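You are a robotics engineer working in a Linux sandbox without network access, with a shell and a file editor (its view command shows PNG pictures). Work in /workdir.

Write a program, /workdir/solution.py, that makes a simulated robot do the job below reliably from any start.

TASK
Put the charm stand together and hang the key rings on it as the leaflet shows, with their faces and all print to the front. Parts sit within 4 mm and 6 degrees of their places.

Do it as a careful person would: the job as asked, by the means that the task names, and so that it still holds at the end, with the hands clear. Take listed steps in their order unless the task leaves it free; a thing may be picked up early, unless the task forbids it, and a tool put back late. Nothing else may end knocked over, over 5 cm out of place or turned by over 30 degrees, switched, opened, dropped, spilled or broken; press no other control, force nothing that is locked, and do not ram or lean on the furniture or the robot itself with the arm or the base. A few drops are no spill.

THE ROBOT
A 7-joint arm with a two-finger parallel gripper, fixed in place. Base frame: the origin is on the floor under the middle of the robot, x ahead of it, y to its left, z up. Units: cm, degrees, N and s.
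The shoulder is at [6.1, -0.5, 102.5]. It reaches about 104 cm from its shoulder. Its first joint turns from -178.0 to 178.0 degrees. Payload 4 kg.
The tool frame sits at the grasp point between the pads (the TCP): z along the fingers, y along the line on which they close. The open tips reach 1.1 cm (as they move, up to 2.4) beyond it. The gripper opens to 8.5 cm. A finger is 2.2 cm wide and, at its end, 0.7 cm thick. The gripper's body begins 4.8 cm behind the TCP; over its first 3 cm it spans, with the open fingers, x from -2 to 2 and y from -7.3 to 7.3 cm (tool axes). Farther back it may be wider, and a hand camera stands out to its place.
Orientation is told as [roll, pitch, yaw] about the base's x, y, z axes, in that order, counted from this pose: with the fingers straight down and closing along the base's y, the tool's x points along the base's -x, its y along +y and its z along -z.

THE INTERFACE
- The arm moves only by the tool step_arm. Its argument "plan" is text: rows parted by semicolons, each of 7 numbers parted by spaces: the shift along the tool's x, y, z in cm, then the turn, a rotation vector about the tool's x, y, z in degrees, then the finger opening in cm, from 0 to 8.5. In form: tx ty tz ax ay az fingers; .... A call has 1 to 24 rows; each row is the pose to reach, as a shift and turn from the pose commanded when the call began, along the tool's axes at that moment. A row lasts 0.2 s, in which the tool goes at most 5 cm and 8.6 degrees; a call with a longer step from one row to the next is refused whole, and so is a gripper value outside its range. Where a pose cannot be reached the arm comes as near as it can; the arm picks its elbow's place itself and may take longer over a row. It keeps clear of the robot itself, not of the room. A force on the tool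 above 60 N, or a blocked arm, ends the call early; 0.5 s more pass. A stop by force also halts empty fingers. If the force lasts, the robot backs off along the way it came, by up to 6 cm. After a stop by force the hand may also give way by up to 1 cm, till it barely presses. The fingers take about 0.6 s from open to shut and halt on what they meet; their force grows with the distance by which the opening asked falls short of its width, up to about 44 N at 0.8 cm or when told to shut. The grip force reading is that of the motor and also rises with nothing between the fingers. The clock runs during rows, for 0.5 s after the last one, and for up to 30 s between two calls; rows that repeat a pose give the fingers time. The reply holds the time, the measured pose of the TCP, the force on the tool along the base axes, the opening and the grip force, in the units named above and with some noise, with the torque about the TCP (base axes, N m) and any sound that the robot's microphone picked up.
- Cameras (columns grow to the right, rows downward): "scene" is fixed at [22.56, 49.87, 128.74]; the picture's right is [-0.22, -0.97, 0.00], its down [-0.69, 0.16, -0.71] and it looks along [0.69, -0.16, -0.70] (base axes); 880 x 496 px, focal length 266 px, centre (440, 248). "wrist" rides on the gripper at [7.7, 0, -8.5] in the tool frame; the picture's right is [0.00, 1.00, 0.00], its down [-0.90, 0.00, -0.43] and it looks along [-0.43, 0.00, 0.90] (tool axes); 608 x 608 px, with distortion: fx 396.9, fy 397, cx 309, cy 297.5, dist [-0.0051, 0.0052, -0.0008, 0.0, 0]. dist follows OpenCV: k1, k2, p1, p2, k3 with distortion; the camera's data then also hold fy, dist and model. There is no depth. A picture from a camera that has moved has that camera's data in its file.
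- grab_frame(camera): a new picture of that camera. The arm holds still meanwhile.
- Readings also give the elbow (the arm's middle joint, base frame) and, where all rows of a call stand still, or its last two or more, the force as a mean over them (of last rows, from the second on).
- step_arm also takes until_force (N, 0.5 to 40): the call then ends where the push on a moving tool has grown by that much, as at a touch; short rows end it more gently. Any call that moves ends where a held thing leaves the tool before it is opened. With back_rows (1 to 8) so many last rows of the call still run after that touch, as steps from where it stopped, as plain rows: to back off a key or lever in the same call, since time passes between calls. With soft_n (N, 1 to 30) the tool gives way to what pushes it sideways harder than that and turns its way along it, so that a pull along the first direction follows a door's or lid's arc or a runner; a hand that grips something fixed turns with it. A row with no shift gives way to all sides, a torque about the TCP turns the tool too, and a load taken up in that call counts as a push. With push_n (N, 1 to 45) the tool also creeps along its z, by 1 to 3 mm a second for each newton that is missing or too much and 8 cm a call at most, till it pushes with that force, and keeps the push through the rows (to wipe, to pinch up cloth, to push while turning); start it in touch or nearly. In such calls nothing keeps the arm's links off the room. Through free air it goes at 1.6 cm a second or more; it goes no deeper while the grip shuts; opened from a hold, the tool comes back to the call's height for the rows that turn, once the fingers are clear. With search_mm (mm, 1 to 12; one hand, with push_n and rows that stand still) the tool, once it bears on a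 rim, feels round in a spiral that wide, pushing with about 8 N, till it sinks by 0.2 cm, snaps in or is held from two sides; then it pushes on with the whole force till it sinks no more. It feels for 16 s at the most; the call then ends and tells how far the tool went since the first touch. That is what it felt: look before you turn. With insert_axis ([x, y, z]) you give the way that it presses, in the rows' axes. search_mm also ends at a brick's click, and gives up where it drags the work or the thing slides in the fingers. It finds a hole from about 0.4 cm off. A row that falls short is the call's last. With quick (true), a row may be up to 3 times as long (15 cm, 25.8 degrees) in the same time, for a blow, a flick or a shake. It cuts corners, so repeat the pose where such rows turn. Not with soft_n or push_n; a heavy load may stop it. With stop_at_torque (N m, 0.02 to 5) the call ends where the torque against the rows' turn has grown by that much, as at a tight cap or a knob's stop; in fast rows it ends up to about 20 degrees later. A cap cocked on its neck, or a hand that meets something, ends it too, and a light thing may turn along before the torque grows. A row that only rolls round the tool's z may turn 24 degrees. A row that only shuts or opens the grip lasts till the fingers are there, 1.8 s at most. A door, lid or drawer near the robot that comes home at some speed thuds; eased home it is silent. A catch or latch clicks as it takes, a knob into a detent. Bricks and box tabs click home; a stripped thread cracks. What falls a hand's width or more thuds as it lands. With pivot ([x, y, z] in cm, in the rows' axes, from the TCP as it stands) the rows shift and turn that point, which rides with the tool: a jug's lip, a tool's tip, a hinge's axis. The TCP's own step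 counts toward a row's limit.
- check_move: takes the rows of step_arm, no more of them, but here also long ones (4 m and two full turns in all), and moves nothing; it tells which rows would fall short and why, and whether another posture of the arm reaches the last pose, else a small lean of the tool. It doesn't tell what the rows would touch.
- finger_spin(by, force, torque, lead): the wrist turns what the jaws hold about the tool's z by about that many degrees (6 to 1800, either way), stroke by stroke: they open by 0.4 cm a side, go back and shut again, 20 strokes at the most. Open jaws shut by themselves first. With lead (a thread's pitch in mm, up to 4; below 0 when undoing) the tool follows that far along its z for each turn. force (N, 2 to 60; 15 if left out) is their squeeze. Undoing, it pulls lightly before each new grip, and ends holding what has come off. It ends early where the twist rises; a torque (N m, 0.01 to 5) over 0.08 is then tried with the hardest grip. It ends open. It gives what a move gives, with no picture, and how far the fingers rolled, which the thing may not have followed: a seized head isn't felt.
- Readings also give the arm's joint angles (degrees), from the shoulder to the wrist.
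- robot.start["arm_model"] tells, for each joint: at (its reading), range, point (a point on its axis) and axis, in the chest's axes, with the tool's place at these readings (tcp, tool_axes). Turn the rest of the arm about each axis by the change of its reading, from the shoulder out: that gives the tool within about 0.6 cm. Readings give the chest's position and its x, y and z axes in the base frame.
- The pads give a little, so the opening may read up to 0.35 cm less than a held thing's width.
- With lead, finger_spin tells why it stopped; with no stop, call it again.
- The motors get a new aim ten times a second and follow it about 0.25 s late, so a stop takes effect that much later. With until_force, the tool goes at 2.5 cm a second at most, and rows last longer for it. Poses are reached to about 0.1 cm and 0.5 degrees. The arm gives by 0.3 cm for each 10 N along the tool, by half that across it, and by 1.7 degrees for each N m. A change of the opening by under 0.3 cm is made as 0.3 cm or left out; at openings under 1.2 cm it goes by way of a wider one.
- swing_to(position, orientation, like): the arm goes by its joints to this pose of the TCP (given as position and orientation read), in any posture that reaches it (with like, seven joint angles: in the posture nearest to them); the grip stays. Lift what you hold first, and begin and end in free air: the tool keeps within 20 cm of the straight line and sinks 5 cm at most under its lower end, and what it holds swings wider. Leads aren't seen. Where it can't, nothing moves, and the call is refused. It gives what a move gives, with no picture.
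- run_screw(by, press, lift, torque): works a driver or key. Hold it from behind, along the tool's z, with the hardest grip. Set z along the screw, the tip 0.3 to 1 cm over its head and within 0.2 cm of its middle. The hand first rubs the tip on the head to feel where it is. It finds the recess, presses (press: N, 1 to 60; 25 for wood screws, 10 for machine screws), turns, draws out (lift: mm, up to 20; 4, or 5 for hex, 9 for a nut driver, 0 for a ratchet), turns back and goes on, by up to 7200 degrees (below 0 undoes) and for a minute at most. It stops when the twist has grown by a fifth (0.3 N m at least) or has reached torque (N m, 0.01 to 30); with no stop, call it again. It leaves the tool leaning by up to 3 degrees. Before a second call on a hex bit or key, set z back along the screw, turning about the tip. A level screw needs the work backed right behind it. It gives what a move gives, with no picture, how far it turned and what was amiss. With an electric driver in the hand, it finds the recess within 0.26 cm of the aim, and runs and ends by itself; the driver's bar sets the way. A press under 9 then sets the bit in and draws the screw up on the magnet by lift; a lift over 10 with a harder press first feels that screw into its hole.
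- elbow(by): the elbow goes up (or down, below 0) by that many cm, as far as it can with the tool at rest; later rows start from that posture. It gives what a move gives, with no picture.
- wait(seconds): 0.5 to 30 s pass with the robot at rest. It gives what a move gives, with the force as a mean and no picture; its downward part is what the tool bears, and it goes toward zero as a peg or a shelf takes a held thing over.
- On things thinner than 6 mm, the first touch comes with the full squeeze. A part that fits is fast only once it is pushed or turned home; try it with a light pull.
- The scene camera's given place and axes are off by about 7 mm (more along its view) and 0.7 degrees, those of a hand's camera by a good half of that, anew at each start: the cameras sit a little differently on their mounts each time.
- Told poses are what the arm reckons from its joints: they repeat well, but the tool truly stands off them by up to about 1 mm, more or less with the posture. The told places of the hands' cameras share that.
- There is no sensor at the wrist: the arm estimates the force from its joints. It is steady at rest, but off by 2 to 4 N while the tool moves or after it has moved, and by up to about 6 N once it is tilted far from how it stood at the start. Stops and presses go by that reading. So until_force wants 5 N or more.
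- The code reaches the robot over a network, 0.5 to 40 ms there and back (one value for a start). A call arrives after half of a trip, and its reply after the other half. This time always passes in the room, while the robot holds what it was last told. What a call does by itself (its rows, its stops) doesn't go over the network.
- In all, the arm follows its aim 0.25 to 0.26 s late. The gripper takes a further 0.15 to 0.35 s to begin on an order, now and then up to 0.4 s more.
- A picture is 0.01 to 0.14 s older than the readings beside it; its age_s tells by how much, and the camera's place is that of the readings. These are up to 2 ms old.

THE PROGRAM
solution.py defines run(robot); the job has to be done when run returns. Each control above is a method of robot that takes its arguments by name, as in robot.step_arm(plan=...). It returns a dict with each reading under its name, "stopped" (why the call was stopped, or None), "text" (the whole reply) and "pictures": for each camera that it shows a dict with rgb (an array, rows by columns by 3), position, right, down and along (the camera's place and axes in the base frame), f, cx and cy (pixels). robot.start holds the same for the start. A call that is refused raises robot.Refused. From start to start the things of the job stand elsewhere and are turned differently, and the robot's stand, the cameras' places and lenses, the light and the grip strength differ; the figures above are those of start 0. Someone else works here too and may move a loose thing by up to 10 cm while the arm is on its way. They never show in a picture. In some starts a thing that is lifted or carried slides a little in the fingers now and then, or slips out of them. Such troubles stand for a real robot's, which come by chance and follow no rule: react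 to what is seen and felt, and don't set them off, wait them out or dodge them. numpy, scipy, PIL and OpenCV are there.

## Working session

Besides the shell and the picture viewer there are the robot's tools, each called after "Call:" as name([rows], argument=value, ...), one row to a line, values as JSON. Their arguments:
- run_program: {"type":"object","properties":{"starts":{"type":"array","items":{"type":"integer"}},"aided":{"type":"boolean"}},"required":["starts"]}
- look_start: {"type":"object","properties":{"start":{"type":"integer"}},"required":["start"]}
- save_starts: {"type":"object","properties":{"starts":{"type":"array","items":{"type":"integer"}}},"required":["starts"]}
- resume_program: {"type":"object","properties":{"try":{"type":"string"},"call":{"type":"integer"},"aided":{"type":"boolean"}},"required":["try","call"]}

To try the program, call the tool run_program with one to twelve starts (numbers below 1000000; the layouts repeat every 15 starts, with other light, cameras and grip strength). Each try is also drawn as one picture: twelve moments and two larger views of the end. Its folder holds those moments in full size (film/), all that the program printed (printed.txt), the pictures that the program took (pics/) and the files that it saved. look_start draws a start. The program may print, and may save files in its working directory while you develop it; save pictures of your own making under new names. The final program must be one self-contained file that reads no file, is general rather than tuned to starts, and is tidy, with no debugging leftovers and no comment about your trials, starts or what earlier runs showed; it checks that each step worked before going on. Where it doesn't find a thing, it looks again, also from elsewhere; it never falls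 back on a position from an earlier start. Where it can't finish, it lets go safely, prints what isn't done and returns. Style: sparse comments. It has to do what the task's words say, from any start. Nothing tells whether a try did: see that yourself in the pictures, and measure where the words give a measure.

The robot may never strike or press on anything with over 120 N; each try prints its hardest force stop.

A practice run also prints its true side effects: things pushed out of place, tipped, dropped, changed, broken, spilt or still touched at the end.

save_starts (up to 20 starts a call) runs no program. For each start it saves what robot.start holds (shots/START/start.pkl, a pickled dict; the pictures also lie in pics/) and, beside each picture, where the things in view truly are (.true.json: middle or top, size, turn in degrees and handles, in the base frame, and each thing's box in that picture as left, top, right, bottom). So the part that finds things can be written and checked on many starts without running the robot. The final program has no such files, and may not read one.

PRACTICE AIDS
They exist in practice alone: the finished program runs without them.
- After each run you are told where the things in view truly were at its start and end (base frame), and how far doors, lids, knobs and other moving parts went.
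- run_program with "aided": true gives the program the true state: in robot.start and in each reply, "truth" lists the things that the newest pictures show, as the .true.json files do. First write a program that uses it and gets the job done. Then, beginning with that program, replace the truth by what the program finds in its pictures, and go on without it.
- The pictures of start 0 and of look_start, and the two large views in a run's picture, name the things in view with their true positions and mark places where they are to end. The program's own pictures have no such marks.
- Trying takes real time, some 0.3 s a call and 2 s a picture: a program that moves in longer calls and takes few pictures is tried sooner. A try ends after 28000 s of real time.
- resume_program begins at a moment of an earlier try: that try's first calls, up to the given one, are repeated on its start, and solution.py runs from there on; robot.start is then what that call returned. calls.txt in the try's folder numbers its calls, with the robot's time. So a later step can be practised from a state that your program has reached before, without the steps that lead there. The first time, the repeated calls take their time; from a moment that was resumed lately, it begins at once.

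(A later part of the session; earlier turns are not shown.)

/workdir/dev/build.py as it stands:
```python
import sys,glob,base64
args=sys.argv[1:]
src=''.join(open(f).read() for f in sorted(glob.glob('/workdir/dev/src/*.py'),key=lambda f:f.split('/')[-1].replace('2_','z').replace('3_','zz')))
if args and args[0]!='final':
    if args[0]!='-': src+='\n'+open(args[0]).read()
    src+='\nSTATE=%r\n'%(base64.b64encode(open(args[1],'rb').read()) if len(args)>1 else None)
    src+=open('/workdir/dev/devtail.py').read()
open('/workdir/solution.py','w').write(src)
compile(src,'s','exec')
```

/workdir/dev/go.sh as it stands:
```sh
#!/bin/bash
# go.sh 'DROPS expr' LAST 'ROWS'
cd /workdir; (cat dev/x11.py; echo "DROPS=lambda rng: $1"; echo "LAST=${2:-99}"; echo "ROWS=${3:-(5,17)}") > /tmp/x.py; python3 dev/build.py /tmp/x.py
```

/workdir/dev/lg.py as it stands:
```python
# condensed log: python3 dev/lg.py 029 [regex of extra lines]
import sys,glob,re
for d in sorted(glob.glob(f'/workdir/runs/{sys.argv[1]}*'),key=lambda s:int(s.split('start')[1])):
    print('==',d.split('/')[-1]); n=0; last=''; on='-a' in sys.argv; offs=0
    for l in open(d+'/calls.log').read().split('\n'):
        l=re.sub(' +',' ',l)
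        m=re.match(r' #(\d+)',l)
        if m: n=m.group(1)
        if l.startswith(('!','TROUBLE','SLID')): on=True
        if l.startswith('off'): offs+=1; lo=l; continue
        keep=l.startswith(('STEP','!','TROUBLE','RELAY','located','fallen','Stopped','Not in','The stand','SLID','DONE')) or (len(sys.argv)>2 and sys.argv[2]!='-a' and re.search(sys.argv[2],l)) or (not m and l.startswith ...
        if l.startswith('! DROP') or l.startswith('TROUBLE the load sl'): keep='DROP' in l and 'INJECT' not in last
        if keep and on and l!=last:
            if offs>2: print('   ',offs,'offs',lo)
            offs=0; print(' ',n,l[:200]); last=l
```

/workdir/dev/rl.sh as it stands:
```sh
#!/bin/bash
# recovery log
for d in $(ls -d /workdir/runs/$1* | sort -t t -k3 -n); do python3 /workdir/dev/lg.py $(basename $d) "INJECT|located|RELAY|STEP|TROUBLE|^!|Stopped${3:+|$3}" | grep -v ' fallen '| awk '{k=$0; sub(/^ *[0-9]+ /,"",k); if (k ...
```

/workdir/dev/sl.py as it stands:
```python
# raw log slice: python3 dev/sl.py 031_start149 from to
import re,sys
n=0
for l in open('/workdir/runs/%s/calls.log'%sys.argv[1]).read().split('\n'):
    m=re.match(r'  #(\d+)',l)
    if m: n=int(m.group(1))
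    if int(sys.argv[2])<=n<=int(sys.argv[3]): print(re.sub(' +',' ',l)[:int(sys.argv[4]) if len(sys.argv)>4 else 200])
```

Call:
run_program(starts=[158,159,160,161,162], aided=true)

```text
start 158: the program ran to its end; ended at 223 s after 125 calls; force stops 0; side effects: none; picture: runs/035_start158/film.png
truly, at the start (base frame, cm): slotted stand base middle [65.7, 33.0, 75.2], turned -44.0 degrees; stepped side panel middle [76.6, 17.6, 85.4], turned -39.0 degrees; stepped side panel middle [82.4, 12.8, 85.4], turned -39.0 degrees; peg rail middle [52.6, 49.8, 76.1], turned 47.0 degrees; peg rail middle [48.2, 53.9, 76.1], turned 47.0 degrees; header sign middle [42.8, 58.9, 78.4], turned 47.0 degrees; price tag middle [72.3, 6.3, 76.5], turned -12.0 degrees; pink clay dish middle [67.7, -5.0, 75.1], turned 126.0 degrees; green clay dish middle [101.3, 13.1, 75.1], turned -131.0 degrees; orange cat key ring middle [43.4, 20.7, 77.3], turned -35.0 degrees; green cat key ring middle [58.5, 9.9, 77.3], turned -35.0 degrees; orange cat key ring middle [48.4, 17.1, 77.3], turned -35.0 degrees; green cat key ring middle [53.5, 13.5, 77.3], turned -35.0 degrees; blue bear key ring middle [51.9, 22.0, 77.3], turned -35.0 degrees; yellow bear key ring middle [56.9, 18.4, 77.3], turned -35.0 degrees; blue bear key ring middle [62.0, 14.8, 77.3], turned -35.0 degrees
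truly, at the end (base frame, cm): slotted stand base middle [62.0, 31.9, 75.2], turned -30.0 degrees; stepped side panel middle [73.3, 29.0, 85.5], turned -30.0 degrees; stepped side panel middle [53.9, 40.2, 85.4], turned -30.0 degrees; peg rail middle [52.6, 49.8, 76.1], turned 47.0 degrees; peg rail middle [61.4, 30.8, 86.4], turned -30.0 degrees; header sign middle [42.9, 58.9, 78.4], turned 47.0 degrees; price tag middle [72.3, 6.3, 76.5], turned -12.0 degrees; pink clay dish middle [67.7, -5.0, 75.1], turned 126.0 degrees; green clay dish middle [101.3, 13.1, 75.1], turned -131.0 degrees; orange cat key ring middle [43.4, 20.7, 77.3], turned -35.0 degrees; green cat key ring middle [58.5, 9.9, 77.3], turned -35.0 degrees; orange cat key ring middle [48.4, 17.1, 77.3], turned -35.0 degrees; green cat key ring middle [53.5, 13.5, 77.3], turned -35.0 degrees; blue bear key ring middle [51.9, 22.0, 77.3], turned -35.0 degrees; yellow bear key ring middle [56.9, 18.4, 77.3], turned -35.0 degrees; blue bear key ring middle [62.0, 14.8, 77.3], turned -35.0 degrees

start 159: the program ran to its end; ended at 278 s after 148 calls; force stops 0; side effects: none; picture: runs/035_start159/film.png
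truly, at the start (base frame, cm): slotted stand base middle [56.2, 38.9, 75.2], turned -3.0 degrees; stepped side panel middle [75.0, 25.1, 85.4], turned -48.0 degrees; stepped side panel middle [80.1, 19.4, 85.4], turned -48.0 degrees; peg rail middle [33.8, 46.8, 76.1], turned 44.0 degrees; peg rail middle [29.6, 51.2, 76.1], turned 44.0 degrees; header sign middle [24.6, 56.5, 78.4], turned 44.0 degrees; price tag middle [61.6, 8.7, 76.5], turned -23.0 degrees; pink clay dish middle [70.5, -6.5, 75.1], turned 152.0 degrees; green clay dish middle [82.9, 8.2, 75.1], turned -160.0 degrees; orange cat key ring middle [26.8, 26.3, 77.3], turned -48.0 degrees; green cat key ring middle [39.2, 12.5, 77.3], turned -48.0 degrees; orange cat key ring middle [30.9, 21.7, 77.3], turned -48.0 degrees; green cat key ring middle [35.1, 17.1, 77.3], turned -48.0 degrees; blue bear key ring middle [35.4, 25.7, 77.3], turned -48.0 degrees; yellow bear key ring middle [39.5, 21.1, 77.3], turned -48.0 degrees; blue bear key ring middle [43.7, 16.5, 77.3], turned -48.0 degrees
truly, at the end (base frame, cm): slotted stand base middle [56.1, 39.0, 75.2], turned -3.0 degrees; stepped side panel middle [67.5, 41.4, 85.4], turned -3.0 degrees; stepped side panel middle [45.1, 42.6, 85.4], turned -3.0 degrees; peg rail middle [33.8, 46.8, 76.1], turned 44.0 degrees; peg rail middle [56.1, 37.7, 86.4], turned -3.0 degrees; header sign middle [24.6, 56.5, 78.4], turned 44.0 degrees; price tag middle [61.6, 8.7, 76.5], turned -23.0 degrees; pink clay dish middle [70.5, -6.5, 75.1], turned 152.0 degrees; green clay dish middle [82.9, 8.2, 75.1], turned -160.0 degrees; orange cat key ring middle [26.8, 26.3, 77.3], turned -48.0 degrees; green cat key ring middle [39.2, 12.5, 77.3], turned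 -48.0 degrees; orange cat key ring middle [30.9, 21.7, 77.3], turned -48.0 degrees; green cat key ring middle [35.1, 17.1, 77.3], turned -48.0 degrees; blue bear key ring middle [35.4, 25.7, 77.3], turned -48.0 degrees; yellow bear key ring middle [39.5, 21.1, 77.3], turned -48.0 degrees; blue bear key ring middle [43.7, 16.5, 77.3], turned -48.0 degrees

start 160: the program ran to its end; ended at 279 s after 150 calls; force stops 0; side effects: none; picture: runs/035_start160/film.png
truly, at the start (base frame, cm): slotted stand base middle [66.3, 41.8, 75.2], turned 166.0 degrees; stepped side panel middle [82.4, 21.9, 85.4], turned -77.0 degrees; stepped side panel middle [84.1, 14.5, 85.4], turned -77.0 degrees; peg rail middle [44.3, 49.8, 76.1], turned 43.0 degrees; peg rail middle [40.3, 54.2, 76.1], turned 43.0 degrees; header sign middle [35.3, 59.5, 78.4], turned 43.0 degrees; price tag middle [73.0, 7.7, 76.5], turned -62.0 degrees; pink clay dish middle [67.0, 0.7, 75.1], turned -153.0 degrees; green clay dish middle [76.8, -6.2, 75.1], turned 99.0 degrees; orange cat key ring middle [44.2, 24.4, 77.3], turned -47.0 degrees; green cat key ring middle [56.9, 10.8, 77.3], turned -47.0 degrees; orange cat key ring middle [48.4, 19.9, 77.3], turned -47.0 degrees; green cat key ring middle [52.7, 15.3, 77.3], turned -47.0 degrees; blue bear key ring middle [52.8, 24.0, 77.3], turned -47.0 degrees; yellow bear key ring middle [57.0, 19.4, 77.3], turned -47.0 degrees; blue bear key ring middle [61.3, 14.9, 77.3], turned -47.0 degrees
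truly, at the end (base frame, cm): slotted stand base middle [61.6, 40.3, 75.2], turned -12.0 degrees; stepped side panel middle [73.2, 40.9, 85.4], turned -12.0 degrees; stepped side panel middle [51.2, 45.6, 85.4], turned -12.0 degrees; peg rail middle [44.3, 49.8, 76.1], turned 43.0 degrees; peg rail middle [61.3, 39.0, 86.4], turned -12.0 degrees; header sign middle [35.3, 59.5, 78.4], turned 43.0 degrees; price tag middle [73.0, 7.7, 76.5], turned -62.0 degrees; pink clay dish middle [67.0, 0.7, 75.1], turned -153.0 degrees; green clay dish middle [76.8, -6.2, 75.1], turned 99.0 degrees; orange cat key ring middle [44.2, 24.4, 77.3], turned -47.0 degrees; green cat key ring middle [56.9, 10.8, 77.3], turned -47.0 degrees; orange cat key ring middle [48.4, 19.9, 77.3], turned -47.0 degrees; green cat key ring middle [52.7, 15.3, 77.3], turned -47.0 degrees; blue bear key ring middle [52.8, 24.0, 77.3], turned -47.0 degrees; yellow bear key ring middle [57.0, 19.4, 77.3], turned -47.0 degrees; blue bear key ring middle [61.3, 14.9, 77.3], turned -47.0 degrees

start 161: the program ran to its end; ended at 232 s after 125 calls; force stops 0; side effects: none; picture: runs/035_start161/film.png
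truly, at the start (base frame, cm): slotted stand base middle [62.3, 33.5, 75.2], turned 133.0 degrees; stepped side panel middle [86.0, 31.3, 85.4], turned -48.0 degrees; stepped side panel middle [91.0, 25.6, 85.4], turned -48.0 degrees; peg rail middle [39.9, 43.3, 76.1], turned 21.0 degrees; peg rail middle [37.7, 48.8, 76.1], turned 21.0 degrees; header sign middle [35.0, 55.7, 78.4], turned 21.0 degrees; price tag middle [78.1, 19.9, 76.5], turned -70.0 degrees; pink clay dish middle [72.9, 8.9, 75.1], turned -91.0 degrees; green clay dish middle [74.6, -7.4, 75.1], turned -120.0 degrees; orange cat key ring middle [45.0, 24.1, 77.3], turned -53.0 degrees; green cat key ring middle [56.2, 9.3, 77.3], turned -53.0 degrees; orange cat key ring middle [48.7, 19.2, 77.3], turned -53.0 degrees; green cat key ring middle [52.5, 14.2, 77.3], turned -53.0 degrees; blue bear key ring middle [53.5, 22.8, 77.3], turned -53.0 degrees; yellow bear key ring middle [57.3, 17.8, 77.3], turned -53.0 degrees; blue bear key ring middle [61.0, 12.9, 77.3], turned -53.0 degrees
truly, at the end (base frame, cm): slotted stand base middle [66.5, 37.9, 75.2], turned -10.0 degrees; stepped side panel middle [78.1, 38.8, 85.4], turned -10.0 degrees; stepped side panel middle [56.0, 42.9, 85.4], turned -10.0 degrees; peg rail middle [39.9, 43.3, 76.1], turned 21.0 degrees; peg rail middle [66.3, 36.6, 86.4], turned -10.0 degrees; header sign middle [35.0, 55.7, 78.4], turned 21.0 degrees; price tag middle [78.1, 19.9, 76.5], turned -70.0 degrees; pink clay dish middle [72.9, 8.9, 75.1], turned -91.0 degrees; green clay dish middle [74.6, -7.4, 75.1], turned -120.0 degrees; orange cat key ring middle [45.0, 24.1, 77.3], turned -53.0 degrees; green cat key ring middle [56.2, 9.3, 77.3], turned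 -53.0 degrees; orange cat key ring middle [48.7, 19.2, 77.3], turned -53.0 degrees; green cat key ring middle [52.5, 14.2, 77.3], turned -53.0 degrees; blue bear key ring middle [53.5, 22.8, 77.3], turned -53.0 degrees; yellow bear key ring middle [57.3, 17.8, 77.3], turned -53.0 degrees; blue bear key ring middle [61.0, 12.9, 77.3], turned -53.0 degrees

start 162: the program ran to its end; ended at 393 s after 201 calls; force stops 0; side effects: none; picture: runs/035_start162/film.png
truly, at the start (base frame, cm): slotted stand base middle [65.3, 41.8, 75.2], turned -49.0 degrees; stepped side panel middle [74.8, 20.4, 85.4], turned -26.0 degrees; stepped side panel middle [81.6, 17.0, 85.4], turned -26.0 degrees; peg rail middle [46.2, 48.1, 76.1], turned 48.0 degrees; peg rail middle [41.7, 52.2, 76.1], turned 48.0 degrees; header sign middle [36.3, 57.1, 78.4], turned 48.0 degrees; price tag middle [69.3, 9.0, 76.5], turned -6.0 degrees; pink clay dish middle [76.3, -2.1, 75.1], turned -163.0 degrees; green clay dish middle [53.7, 29.6, 75.1], turned 95.0 degrees; orange cat key ring middle [34.2, 24.1, 77.3], turned -37.0 degrees; green cat key ring middle [49.1, 12.9, 77.3], turned -37.0 degrees; orange cat key ring middle [39.2, 20.3, 77.3], turned -37.0 degrees; green cat key ring middle [44.1, 16.6, 77.3], turned -37.0 degrees; blue bear key ring middle [42.8, 25.1, 77.3], turned -37.0 degrees; yellow bear key ring middle [47.7, 21.4, 77.3], turned -37.0 degrees; blue bear key ring middle [52.7, 17.7, 77.3], turned -37.0 degrees
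truly, at the end (base frame, cm): slotted stand base middle [67.1, 43.8, 75.2], turned -29.0 degrees; stepped side panel middle [78.4, 41.0, 85.4], turned -29.0 degrees; stepped side panel middle [81.1, 16.0, 79.2], turned -26.0 degrees; peg rail middle [47.5, 51.7, 76.1], turned 58.0 degrees; peg rail middle [41.8, 53.9, 76.1], turned 57.0 degrees; header sign middle [35.6, 57.8, 78.4], turned 57.0 degrees; price tag middle [69.3, 9.0, 76.5], turned -6.0 degrees; pink clay dish middle [76.3, -2.1, 75.1], turned -163.0 degrees; green clay dish middle [42.4, 35.5, 75.1], turned 172.0 degrees; orange cat key ring middle [34.2, 24.1, 77.3], turned -37.0 degrees; green cat key ring middle [49.1, 12.9, 77.3], turned -37.0 degrees; orange cat key ring middle [39.2, 20.3, 77.3], turned -37.0 degrees; green cat key ring middle [44.1, 16.6, 77.3], turned -37.0 degrees; blue bear key ring middle [42.8, 25.1, 77.3], turned -37.0 degrees; yellow bear key ring middle [47.7, 21.4, 77.3], turned -37.0 degrees; blue bear key ring middle [52.7, 17.7, 77.3], turned -37.0 degrees
```

```bash
cd /workdir; dev/rl.sh 035 16 'rest|slid|look base.* 0.[0-4]'; python3 dev/sl.py 035_start162 15 100 130 | grep -v 'step_ t=\|^ease' | head -50
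```

```text
== 035_start158
  74 ! INJECT side panel
  75 SLID
  80 look base [ 0.02 -0.02 -0.04 0.01 -0.02 -0.19] 0.9 156
  82 look base [-0.03 0.01 0.05 0. -0. 0.05] 0.99 82
  90 look base [ 0.03 0.05 -0.04 0.05 0.01 -0.19] 0.94 429
  90 STEP rail 0.31 tilt 10 0.9 0.5
  110 look base [ 0.1 -0.01 0. -0.16 0.12 0.03] 0.87 573
  112 look base [-0.01 0. -0.02 -0.04 0.03 -0.01] 0.88 513
  117 look base [-0.01 -0. 0.03 -0.09 0.07 0.05] 0.95 867
  124 DONE
== 035_start159
  49 ! INJECT side panel
  50 TROUBLE the arm was stopped on its way
  52 look base [-0.01 0.15 0.02 0.02 -0.04 -0.34] 0.5 217
  52 ! load unseen
  54 look base [-0.02 0.04 -0.02 -0. 0.01 0.1 ] 0.48 137
  54 ! load unseen
    5 offs off [ 0.01 -0.33 3.59 -6.2 -0.09 0.21]
  65 ! again
  66 SLID
  70 look base [ 0.04 -0.01 -0.01 0.03 0.14 -0.01] 0.43 404
  73 look base [-0.04 -0.01 0.03 -0.05 -0.07 -0.1 ] 0.58 961
  73 TROUBLE the side panel is not in its place
  82 located side panel [45. 35.2 81.6] axes up [ 0. -1. 0.]
  82 STEP side panel 1.2 tilt 60 0.9 0.2
  101 look base [-0.05 -0.03 -0. -0. 0. 0.17] 0.99 84
== 035_start160
  76 ! INJECT side panel
  77 SLID
  82 look base [-0.02 -0.14 -0.13 0.01 0.03 -0.25] 0.83 133
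  84 look base [-0.02 0.02 0. 0. 0. -0.04] 0.99 82
  92 look base [ 0.04 0.02 -0. -0.08 0.28 0.18] 0.97 398
  92 STEP side panel 1.5 tilt 50 0.9 0.0
  103 look base [-0.04 0.02 0.01 0.01 0.03 -0.05] 0.95 108
  105 look base [ 0.04 0.01 -0. -0. -0. 0.12] 0.99 72
  113 look base [-0.02 0.06 -0.01 -0.02 0.08 -0.16] 0.92 366
  113 STEP rail 0.31 tilt 10 0.9 0.5
  124 look base [ 0.07 0.03 -0.05 0.06 0.1 -0.05] 0.89 563
  126 look base [-0.01 -0.02 -0. -0. 0.05 -0.02] 0.87 528
  131 look base [ 0.01 0.03 0.01 -0.13 0.15 -0.07] 0.89 856
  131 TROUBLE the rail is not quite in its place
  134 look base [ 0.01 -0.02 0.01 0.05 0.04 -0.02] 0.85 685
== 035_start161
  62 ! INJECT side panel
  63 SLID
  68 look base [-0.12 0.04 0.14 0.02 -0.01 0.12] 0.84 148
  70 look base [ 0.11 0. 0.03 0. -0. 0.1 ] 0.99 83
  78 look base [-0.01 0.09 0.01 0.03 -0.06 0.23] 0.89 544
  78 STEP side panel 1.5 tilt 50 0.9 0.0
  89 look base [ 0. 0.09 0. 0. 0. -0.08] 0.98 101
  91 look base [ 0.03 -0.04 -0. -0. -0. 0.06] 0.99 69
  99 look base [-0.05 0.12 -0.06 0.02 -0.04 -0.16] 0.95 418
  99 STEP rail 0.31 tilt 10 0.9 0.5
  110 look base [ 0.18 -0.22 -0.03 0.11 0.09 -0.25] 0.72 528
  112 look base [-0.03 0.02 -0.01 0.09 0.03 0.01] 0.82 467
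  117 look base [-0.02 -0. 0.03 -0.12 0.04 0.06] 0.88 918
  124 DONE
== 035_start162
  63 ! INJECT side panel
  64 TROUBLE the arm was stopped on its way
  66 look base [ 0.48 -0.66 0. -0. 0. -2.61] 0.17 97
  66 TROUBLE the base is not where it was
  91 look base [ 0.07 0.09 -0.02 0.01 -0.01 0.04] 0.88 106
  91 ! load unseen
  93 look base [-0.03 -0.03 -0. 0. 0. 0.03] 0.99 69
  93 ! load unseen
    4 offs off [-0.07 -0.36 4.97 -5.87 -0.17 -0.02]
  102 ! again
  103 look base [-0.02 -0.08 -0. 0. 0. 0.18] 0.99 69
  103 ! load unseen
    4 offs off [ 0.12 -0.48 4.2 -6. -0.06 -0.01]
  112 ! again
  113 look base [-0. 0.02 0. -0. -0. 0.08] 0.99 70
found base (array([65.23, 41.84, 73.84]), -48.9)
found panel holder (array([78.15, 18.69, 73.88]), -26.5)
found rail holder (array([40.66, 53.08, 73.88]), 47.9)
found tag holder (array([69.28, 8.97, 73.81]), -5.7)
found key ring holder (array([43.38, 20.89, 73.88]), -37.0)
found pink dish (array([76.25, -2.06, 73.87]), -0.0)
found green dish (array([53.66, 29.63, 73.91]), -0.0)
found leaflet (array([92.44, 39.84, 74.59]), -52.9)
found pot (array([88.7 , -5.33, 73.94]), 0.0)
found pot (array([ 82.35, -11.69, 73.92]), 0.0)
hues [ 56. 56. 136. 149. 70. 241. 71. 240.] ['orange', 'orange', 'green', 'green', 'yellow', 'blue', 'yellow', 'blue']
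slide [ 7.55 7.59 2.61 7.18 -4.68 2.28] [13]
look base [ 0.05 -0. 0.08 -0.03 0.01 -0.05] 0.92 152
look base [ 0. 0.01 0. -0. -0. 0.04] 0.88 121
 #26 step_ until_force=10 t=75 p=[58.5, 52.88, 78.26] w=2.48 F=[-1, 0, 3] q= 
slid True
look base [-0.05 -0.03 -0.11 0.02 -0.02 0.12] 0.91 153
slide [ 7.64 3.54 7.34 -5.46 7.44 7.04] [4]
STEP side panel 1.5 tilt 50 0.9 0.0
look panel holder [-0.01 0.07 0.03 -0.19 -0.06 0.13] 0.91 570
 #37 step_ until_force=12 t=108 p=[72.98, 16.9, 82.65] w=2.88 F=[-1, 0, 1] q= 
held [ 0.06 0.06 0.06 -0.08 0.01 -0.3 ] 0.88
 #39 step_ until_force=25 t=112 p=[72.95, 16.82, 86.16] w=0.88 F=[0, 1, 0] q= 
load [ 0.03 -0.01 -0.05 0.02 -0.22 0.04] 0.93 147 0.88
look base [-0.01 0.02 0.04 -0. 0.02 -0.01] 0.99 114
load [ 0.03 -0. -0.07 0.04 -0.24 0.04] 0.92 147 0.88
look base [ 0.03 0.01 0. -0. 0. -0.1 ] 0.99 76
load [ 0.03 -0. -0.07 0.04 -0.19 0.05] 0.92 147 0.88
 #46 step_ until_force=8 t=119 p=[73.13, 37.63, 85.79] w=0.88 F=[-1, 1, -1] q= 
 #47 step_ until_force=7 t=121 p=[73.1, 37.67, 84.99] w=0.88 F=[-1, 0, 0] q= 
 #48 step_ until_force=7 t=122 p=[73.2, 38.17, 85.05] w=0.88 F=[-2, -2, 1] q= 
 #49 step_ until_force=7 t=124 p=[73.04, 37.27, 84.1] w=0.88 F=[-1, 1, 0] q= 
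 #50 step_ until_force=7 t=126 p=[73.05, 37.24, 82.66] w=0.88 F=[-1, 2, 4] q= 
off free [ 0.04 0.05 -0.13 0.04 0.03 -0.16]
look base [-0.02 0.01 -0.02 -0.08 0.13 0.14] 0.96 351
seen side panel [ 0.01 0.06 -0.07 -0.29 0.05 -0.22] 0.96 188
STEP side panel 1.5 tilt 50 0.9 0.0
look panel holder [-0.02 0.01 0. 0.01 0.08 0.15] 1.0 325
 #58 step_ until_force=12 t=138 p=[79.86, 13.54, 82.67] w=2.88 F=[-1, 0, 1] q= 
held [ 0.02 -0.02 -0. 0.16 -0.25 -0.19] 0.88
 #60 step_ until_force=25 t=142 p=[79.79, 13.54, 86.17] w=0.88 F=[-1, 0, 0] q= 
load [-0.01 -0.01 -0.1 0.05 -0.28 0.02] 0.91 149 0.88
! INJECT side panel
TROUBLE the arm was stopped on its way
look base [ 0.48 -0.66 0. -0. 0. -2.61] 0.17 97
TROUBLE the base is not where it was
 #74 swing t=155 p=[45.76, 34.64, 122.65] w=0.88 F=[-1, -1, -2] q=[37, 4, -3, 79, 0, 60, 0] 
found base (array([61.8 , 47.15, 73.93]), -26.6)
look base [ 0.07 0.09 -0.02 0.01 -0.01 0.04] 0.88 106
load [-0.03 -0.05 -0.13 0.5 -0.11 0.19] 0.53 151 0.88
```

```bash
cd /workdir; dev/go.sh '()' 99
```

```text
(no output)
```

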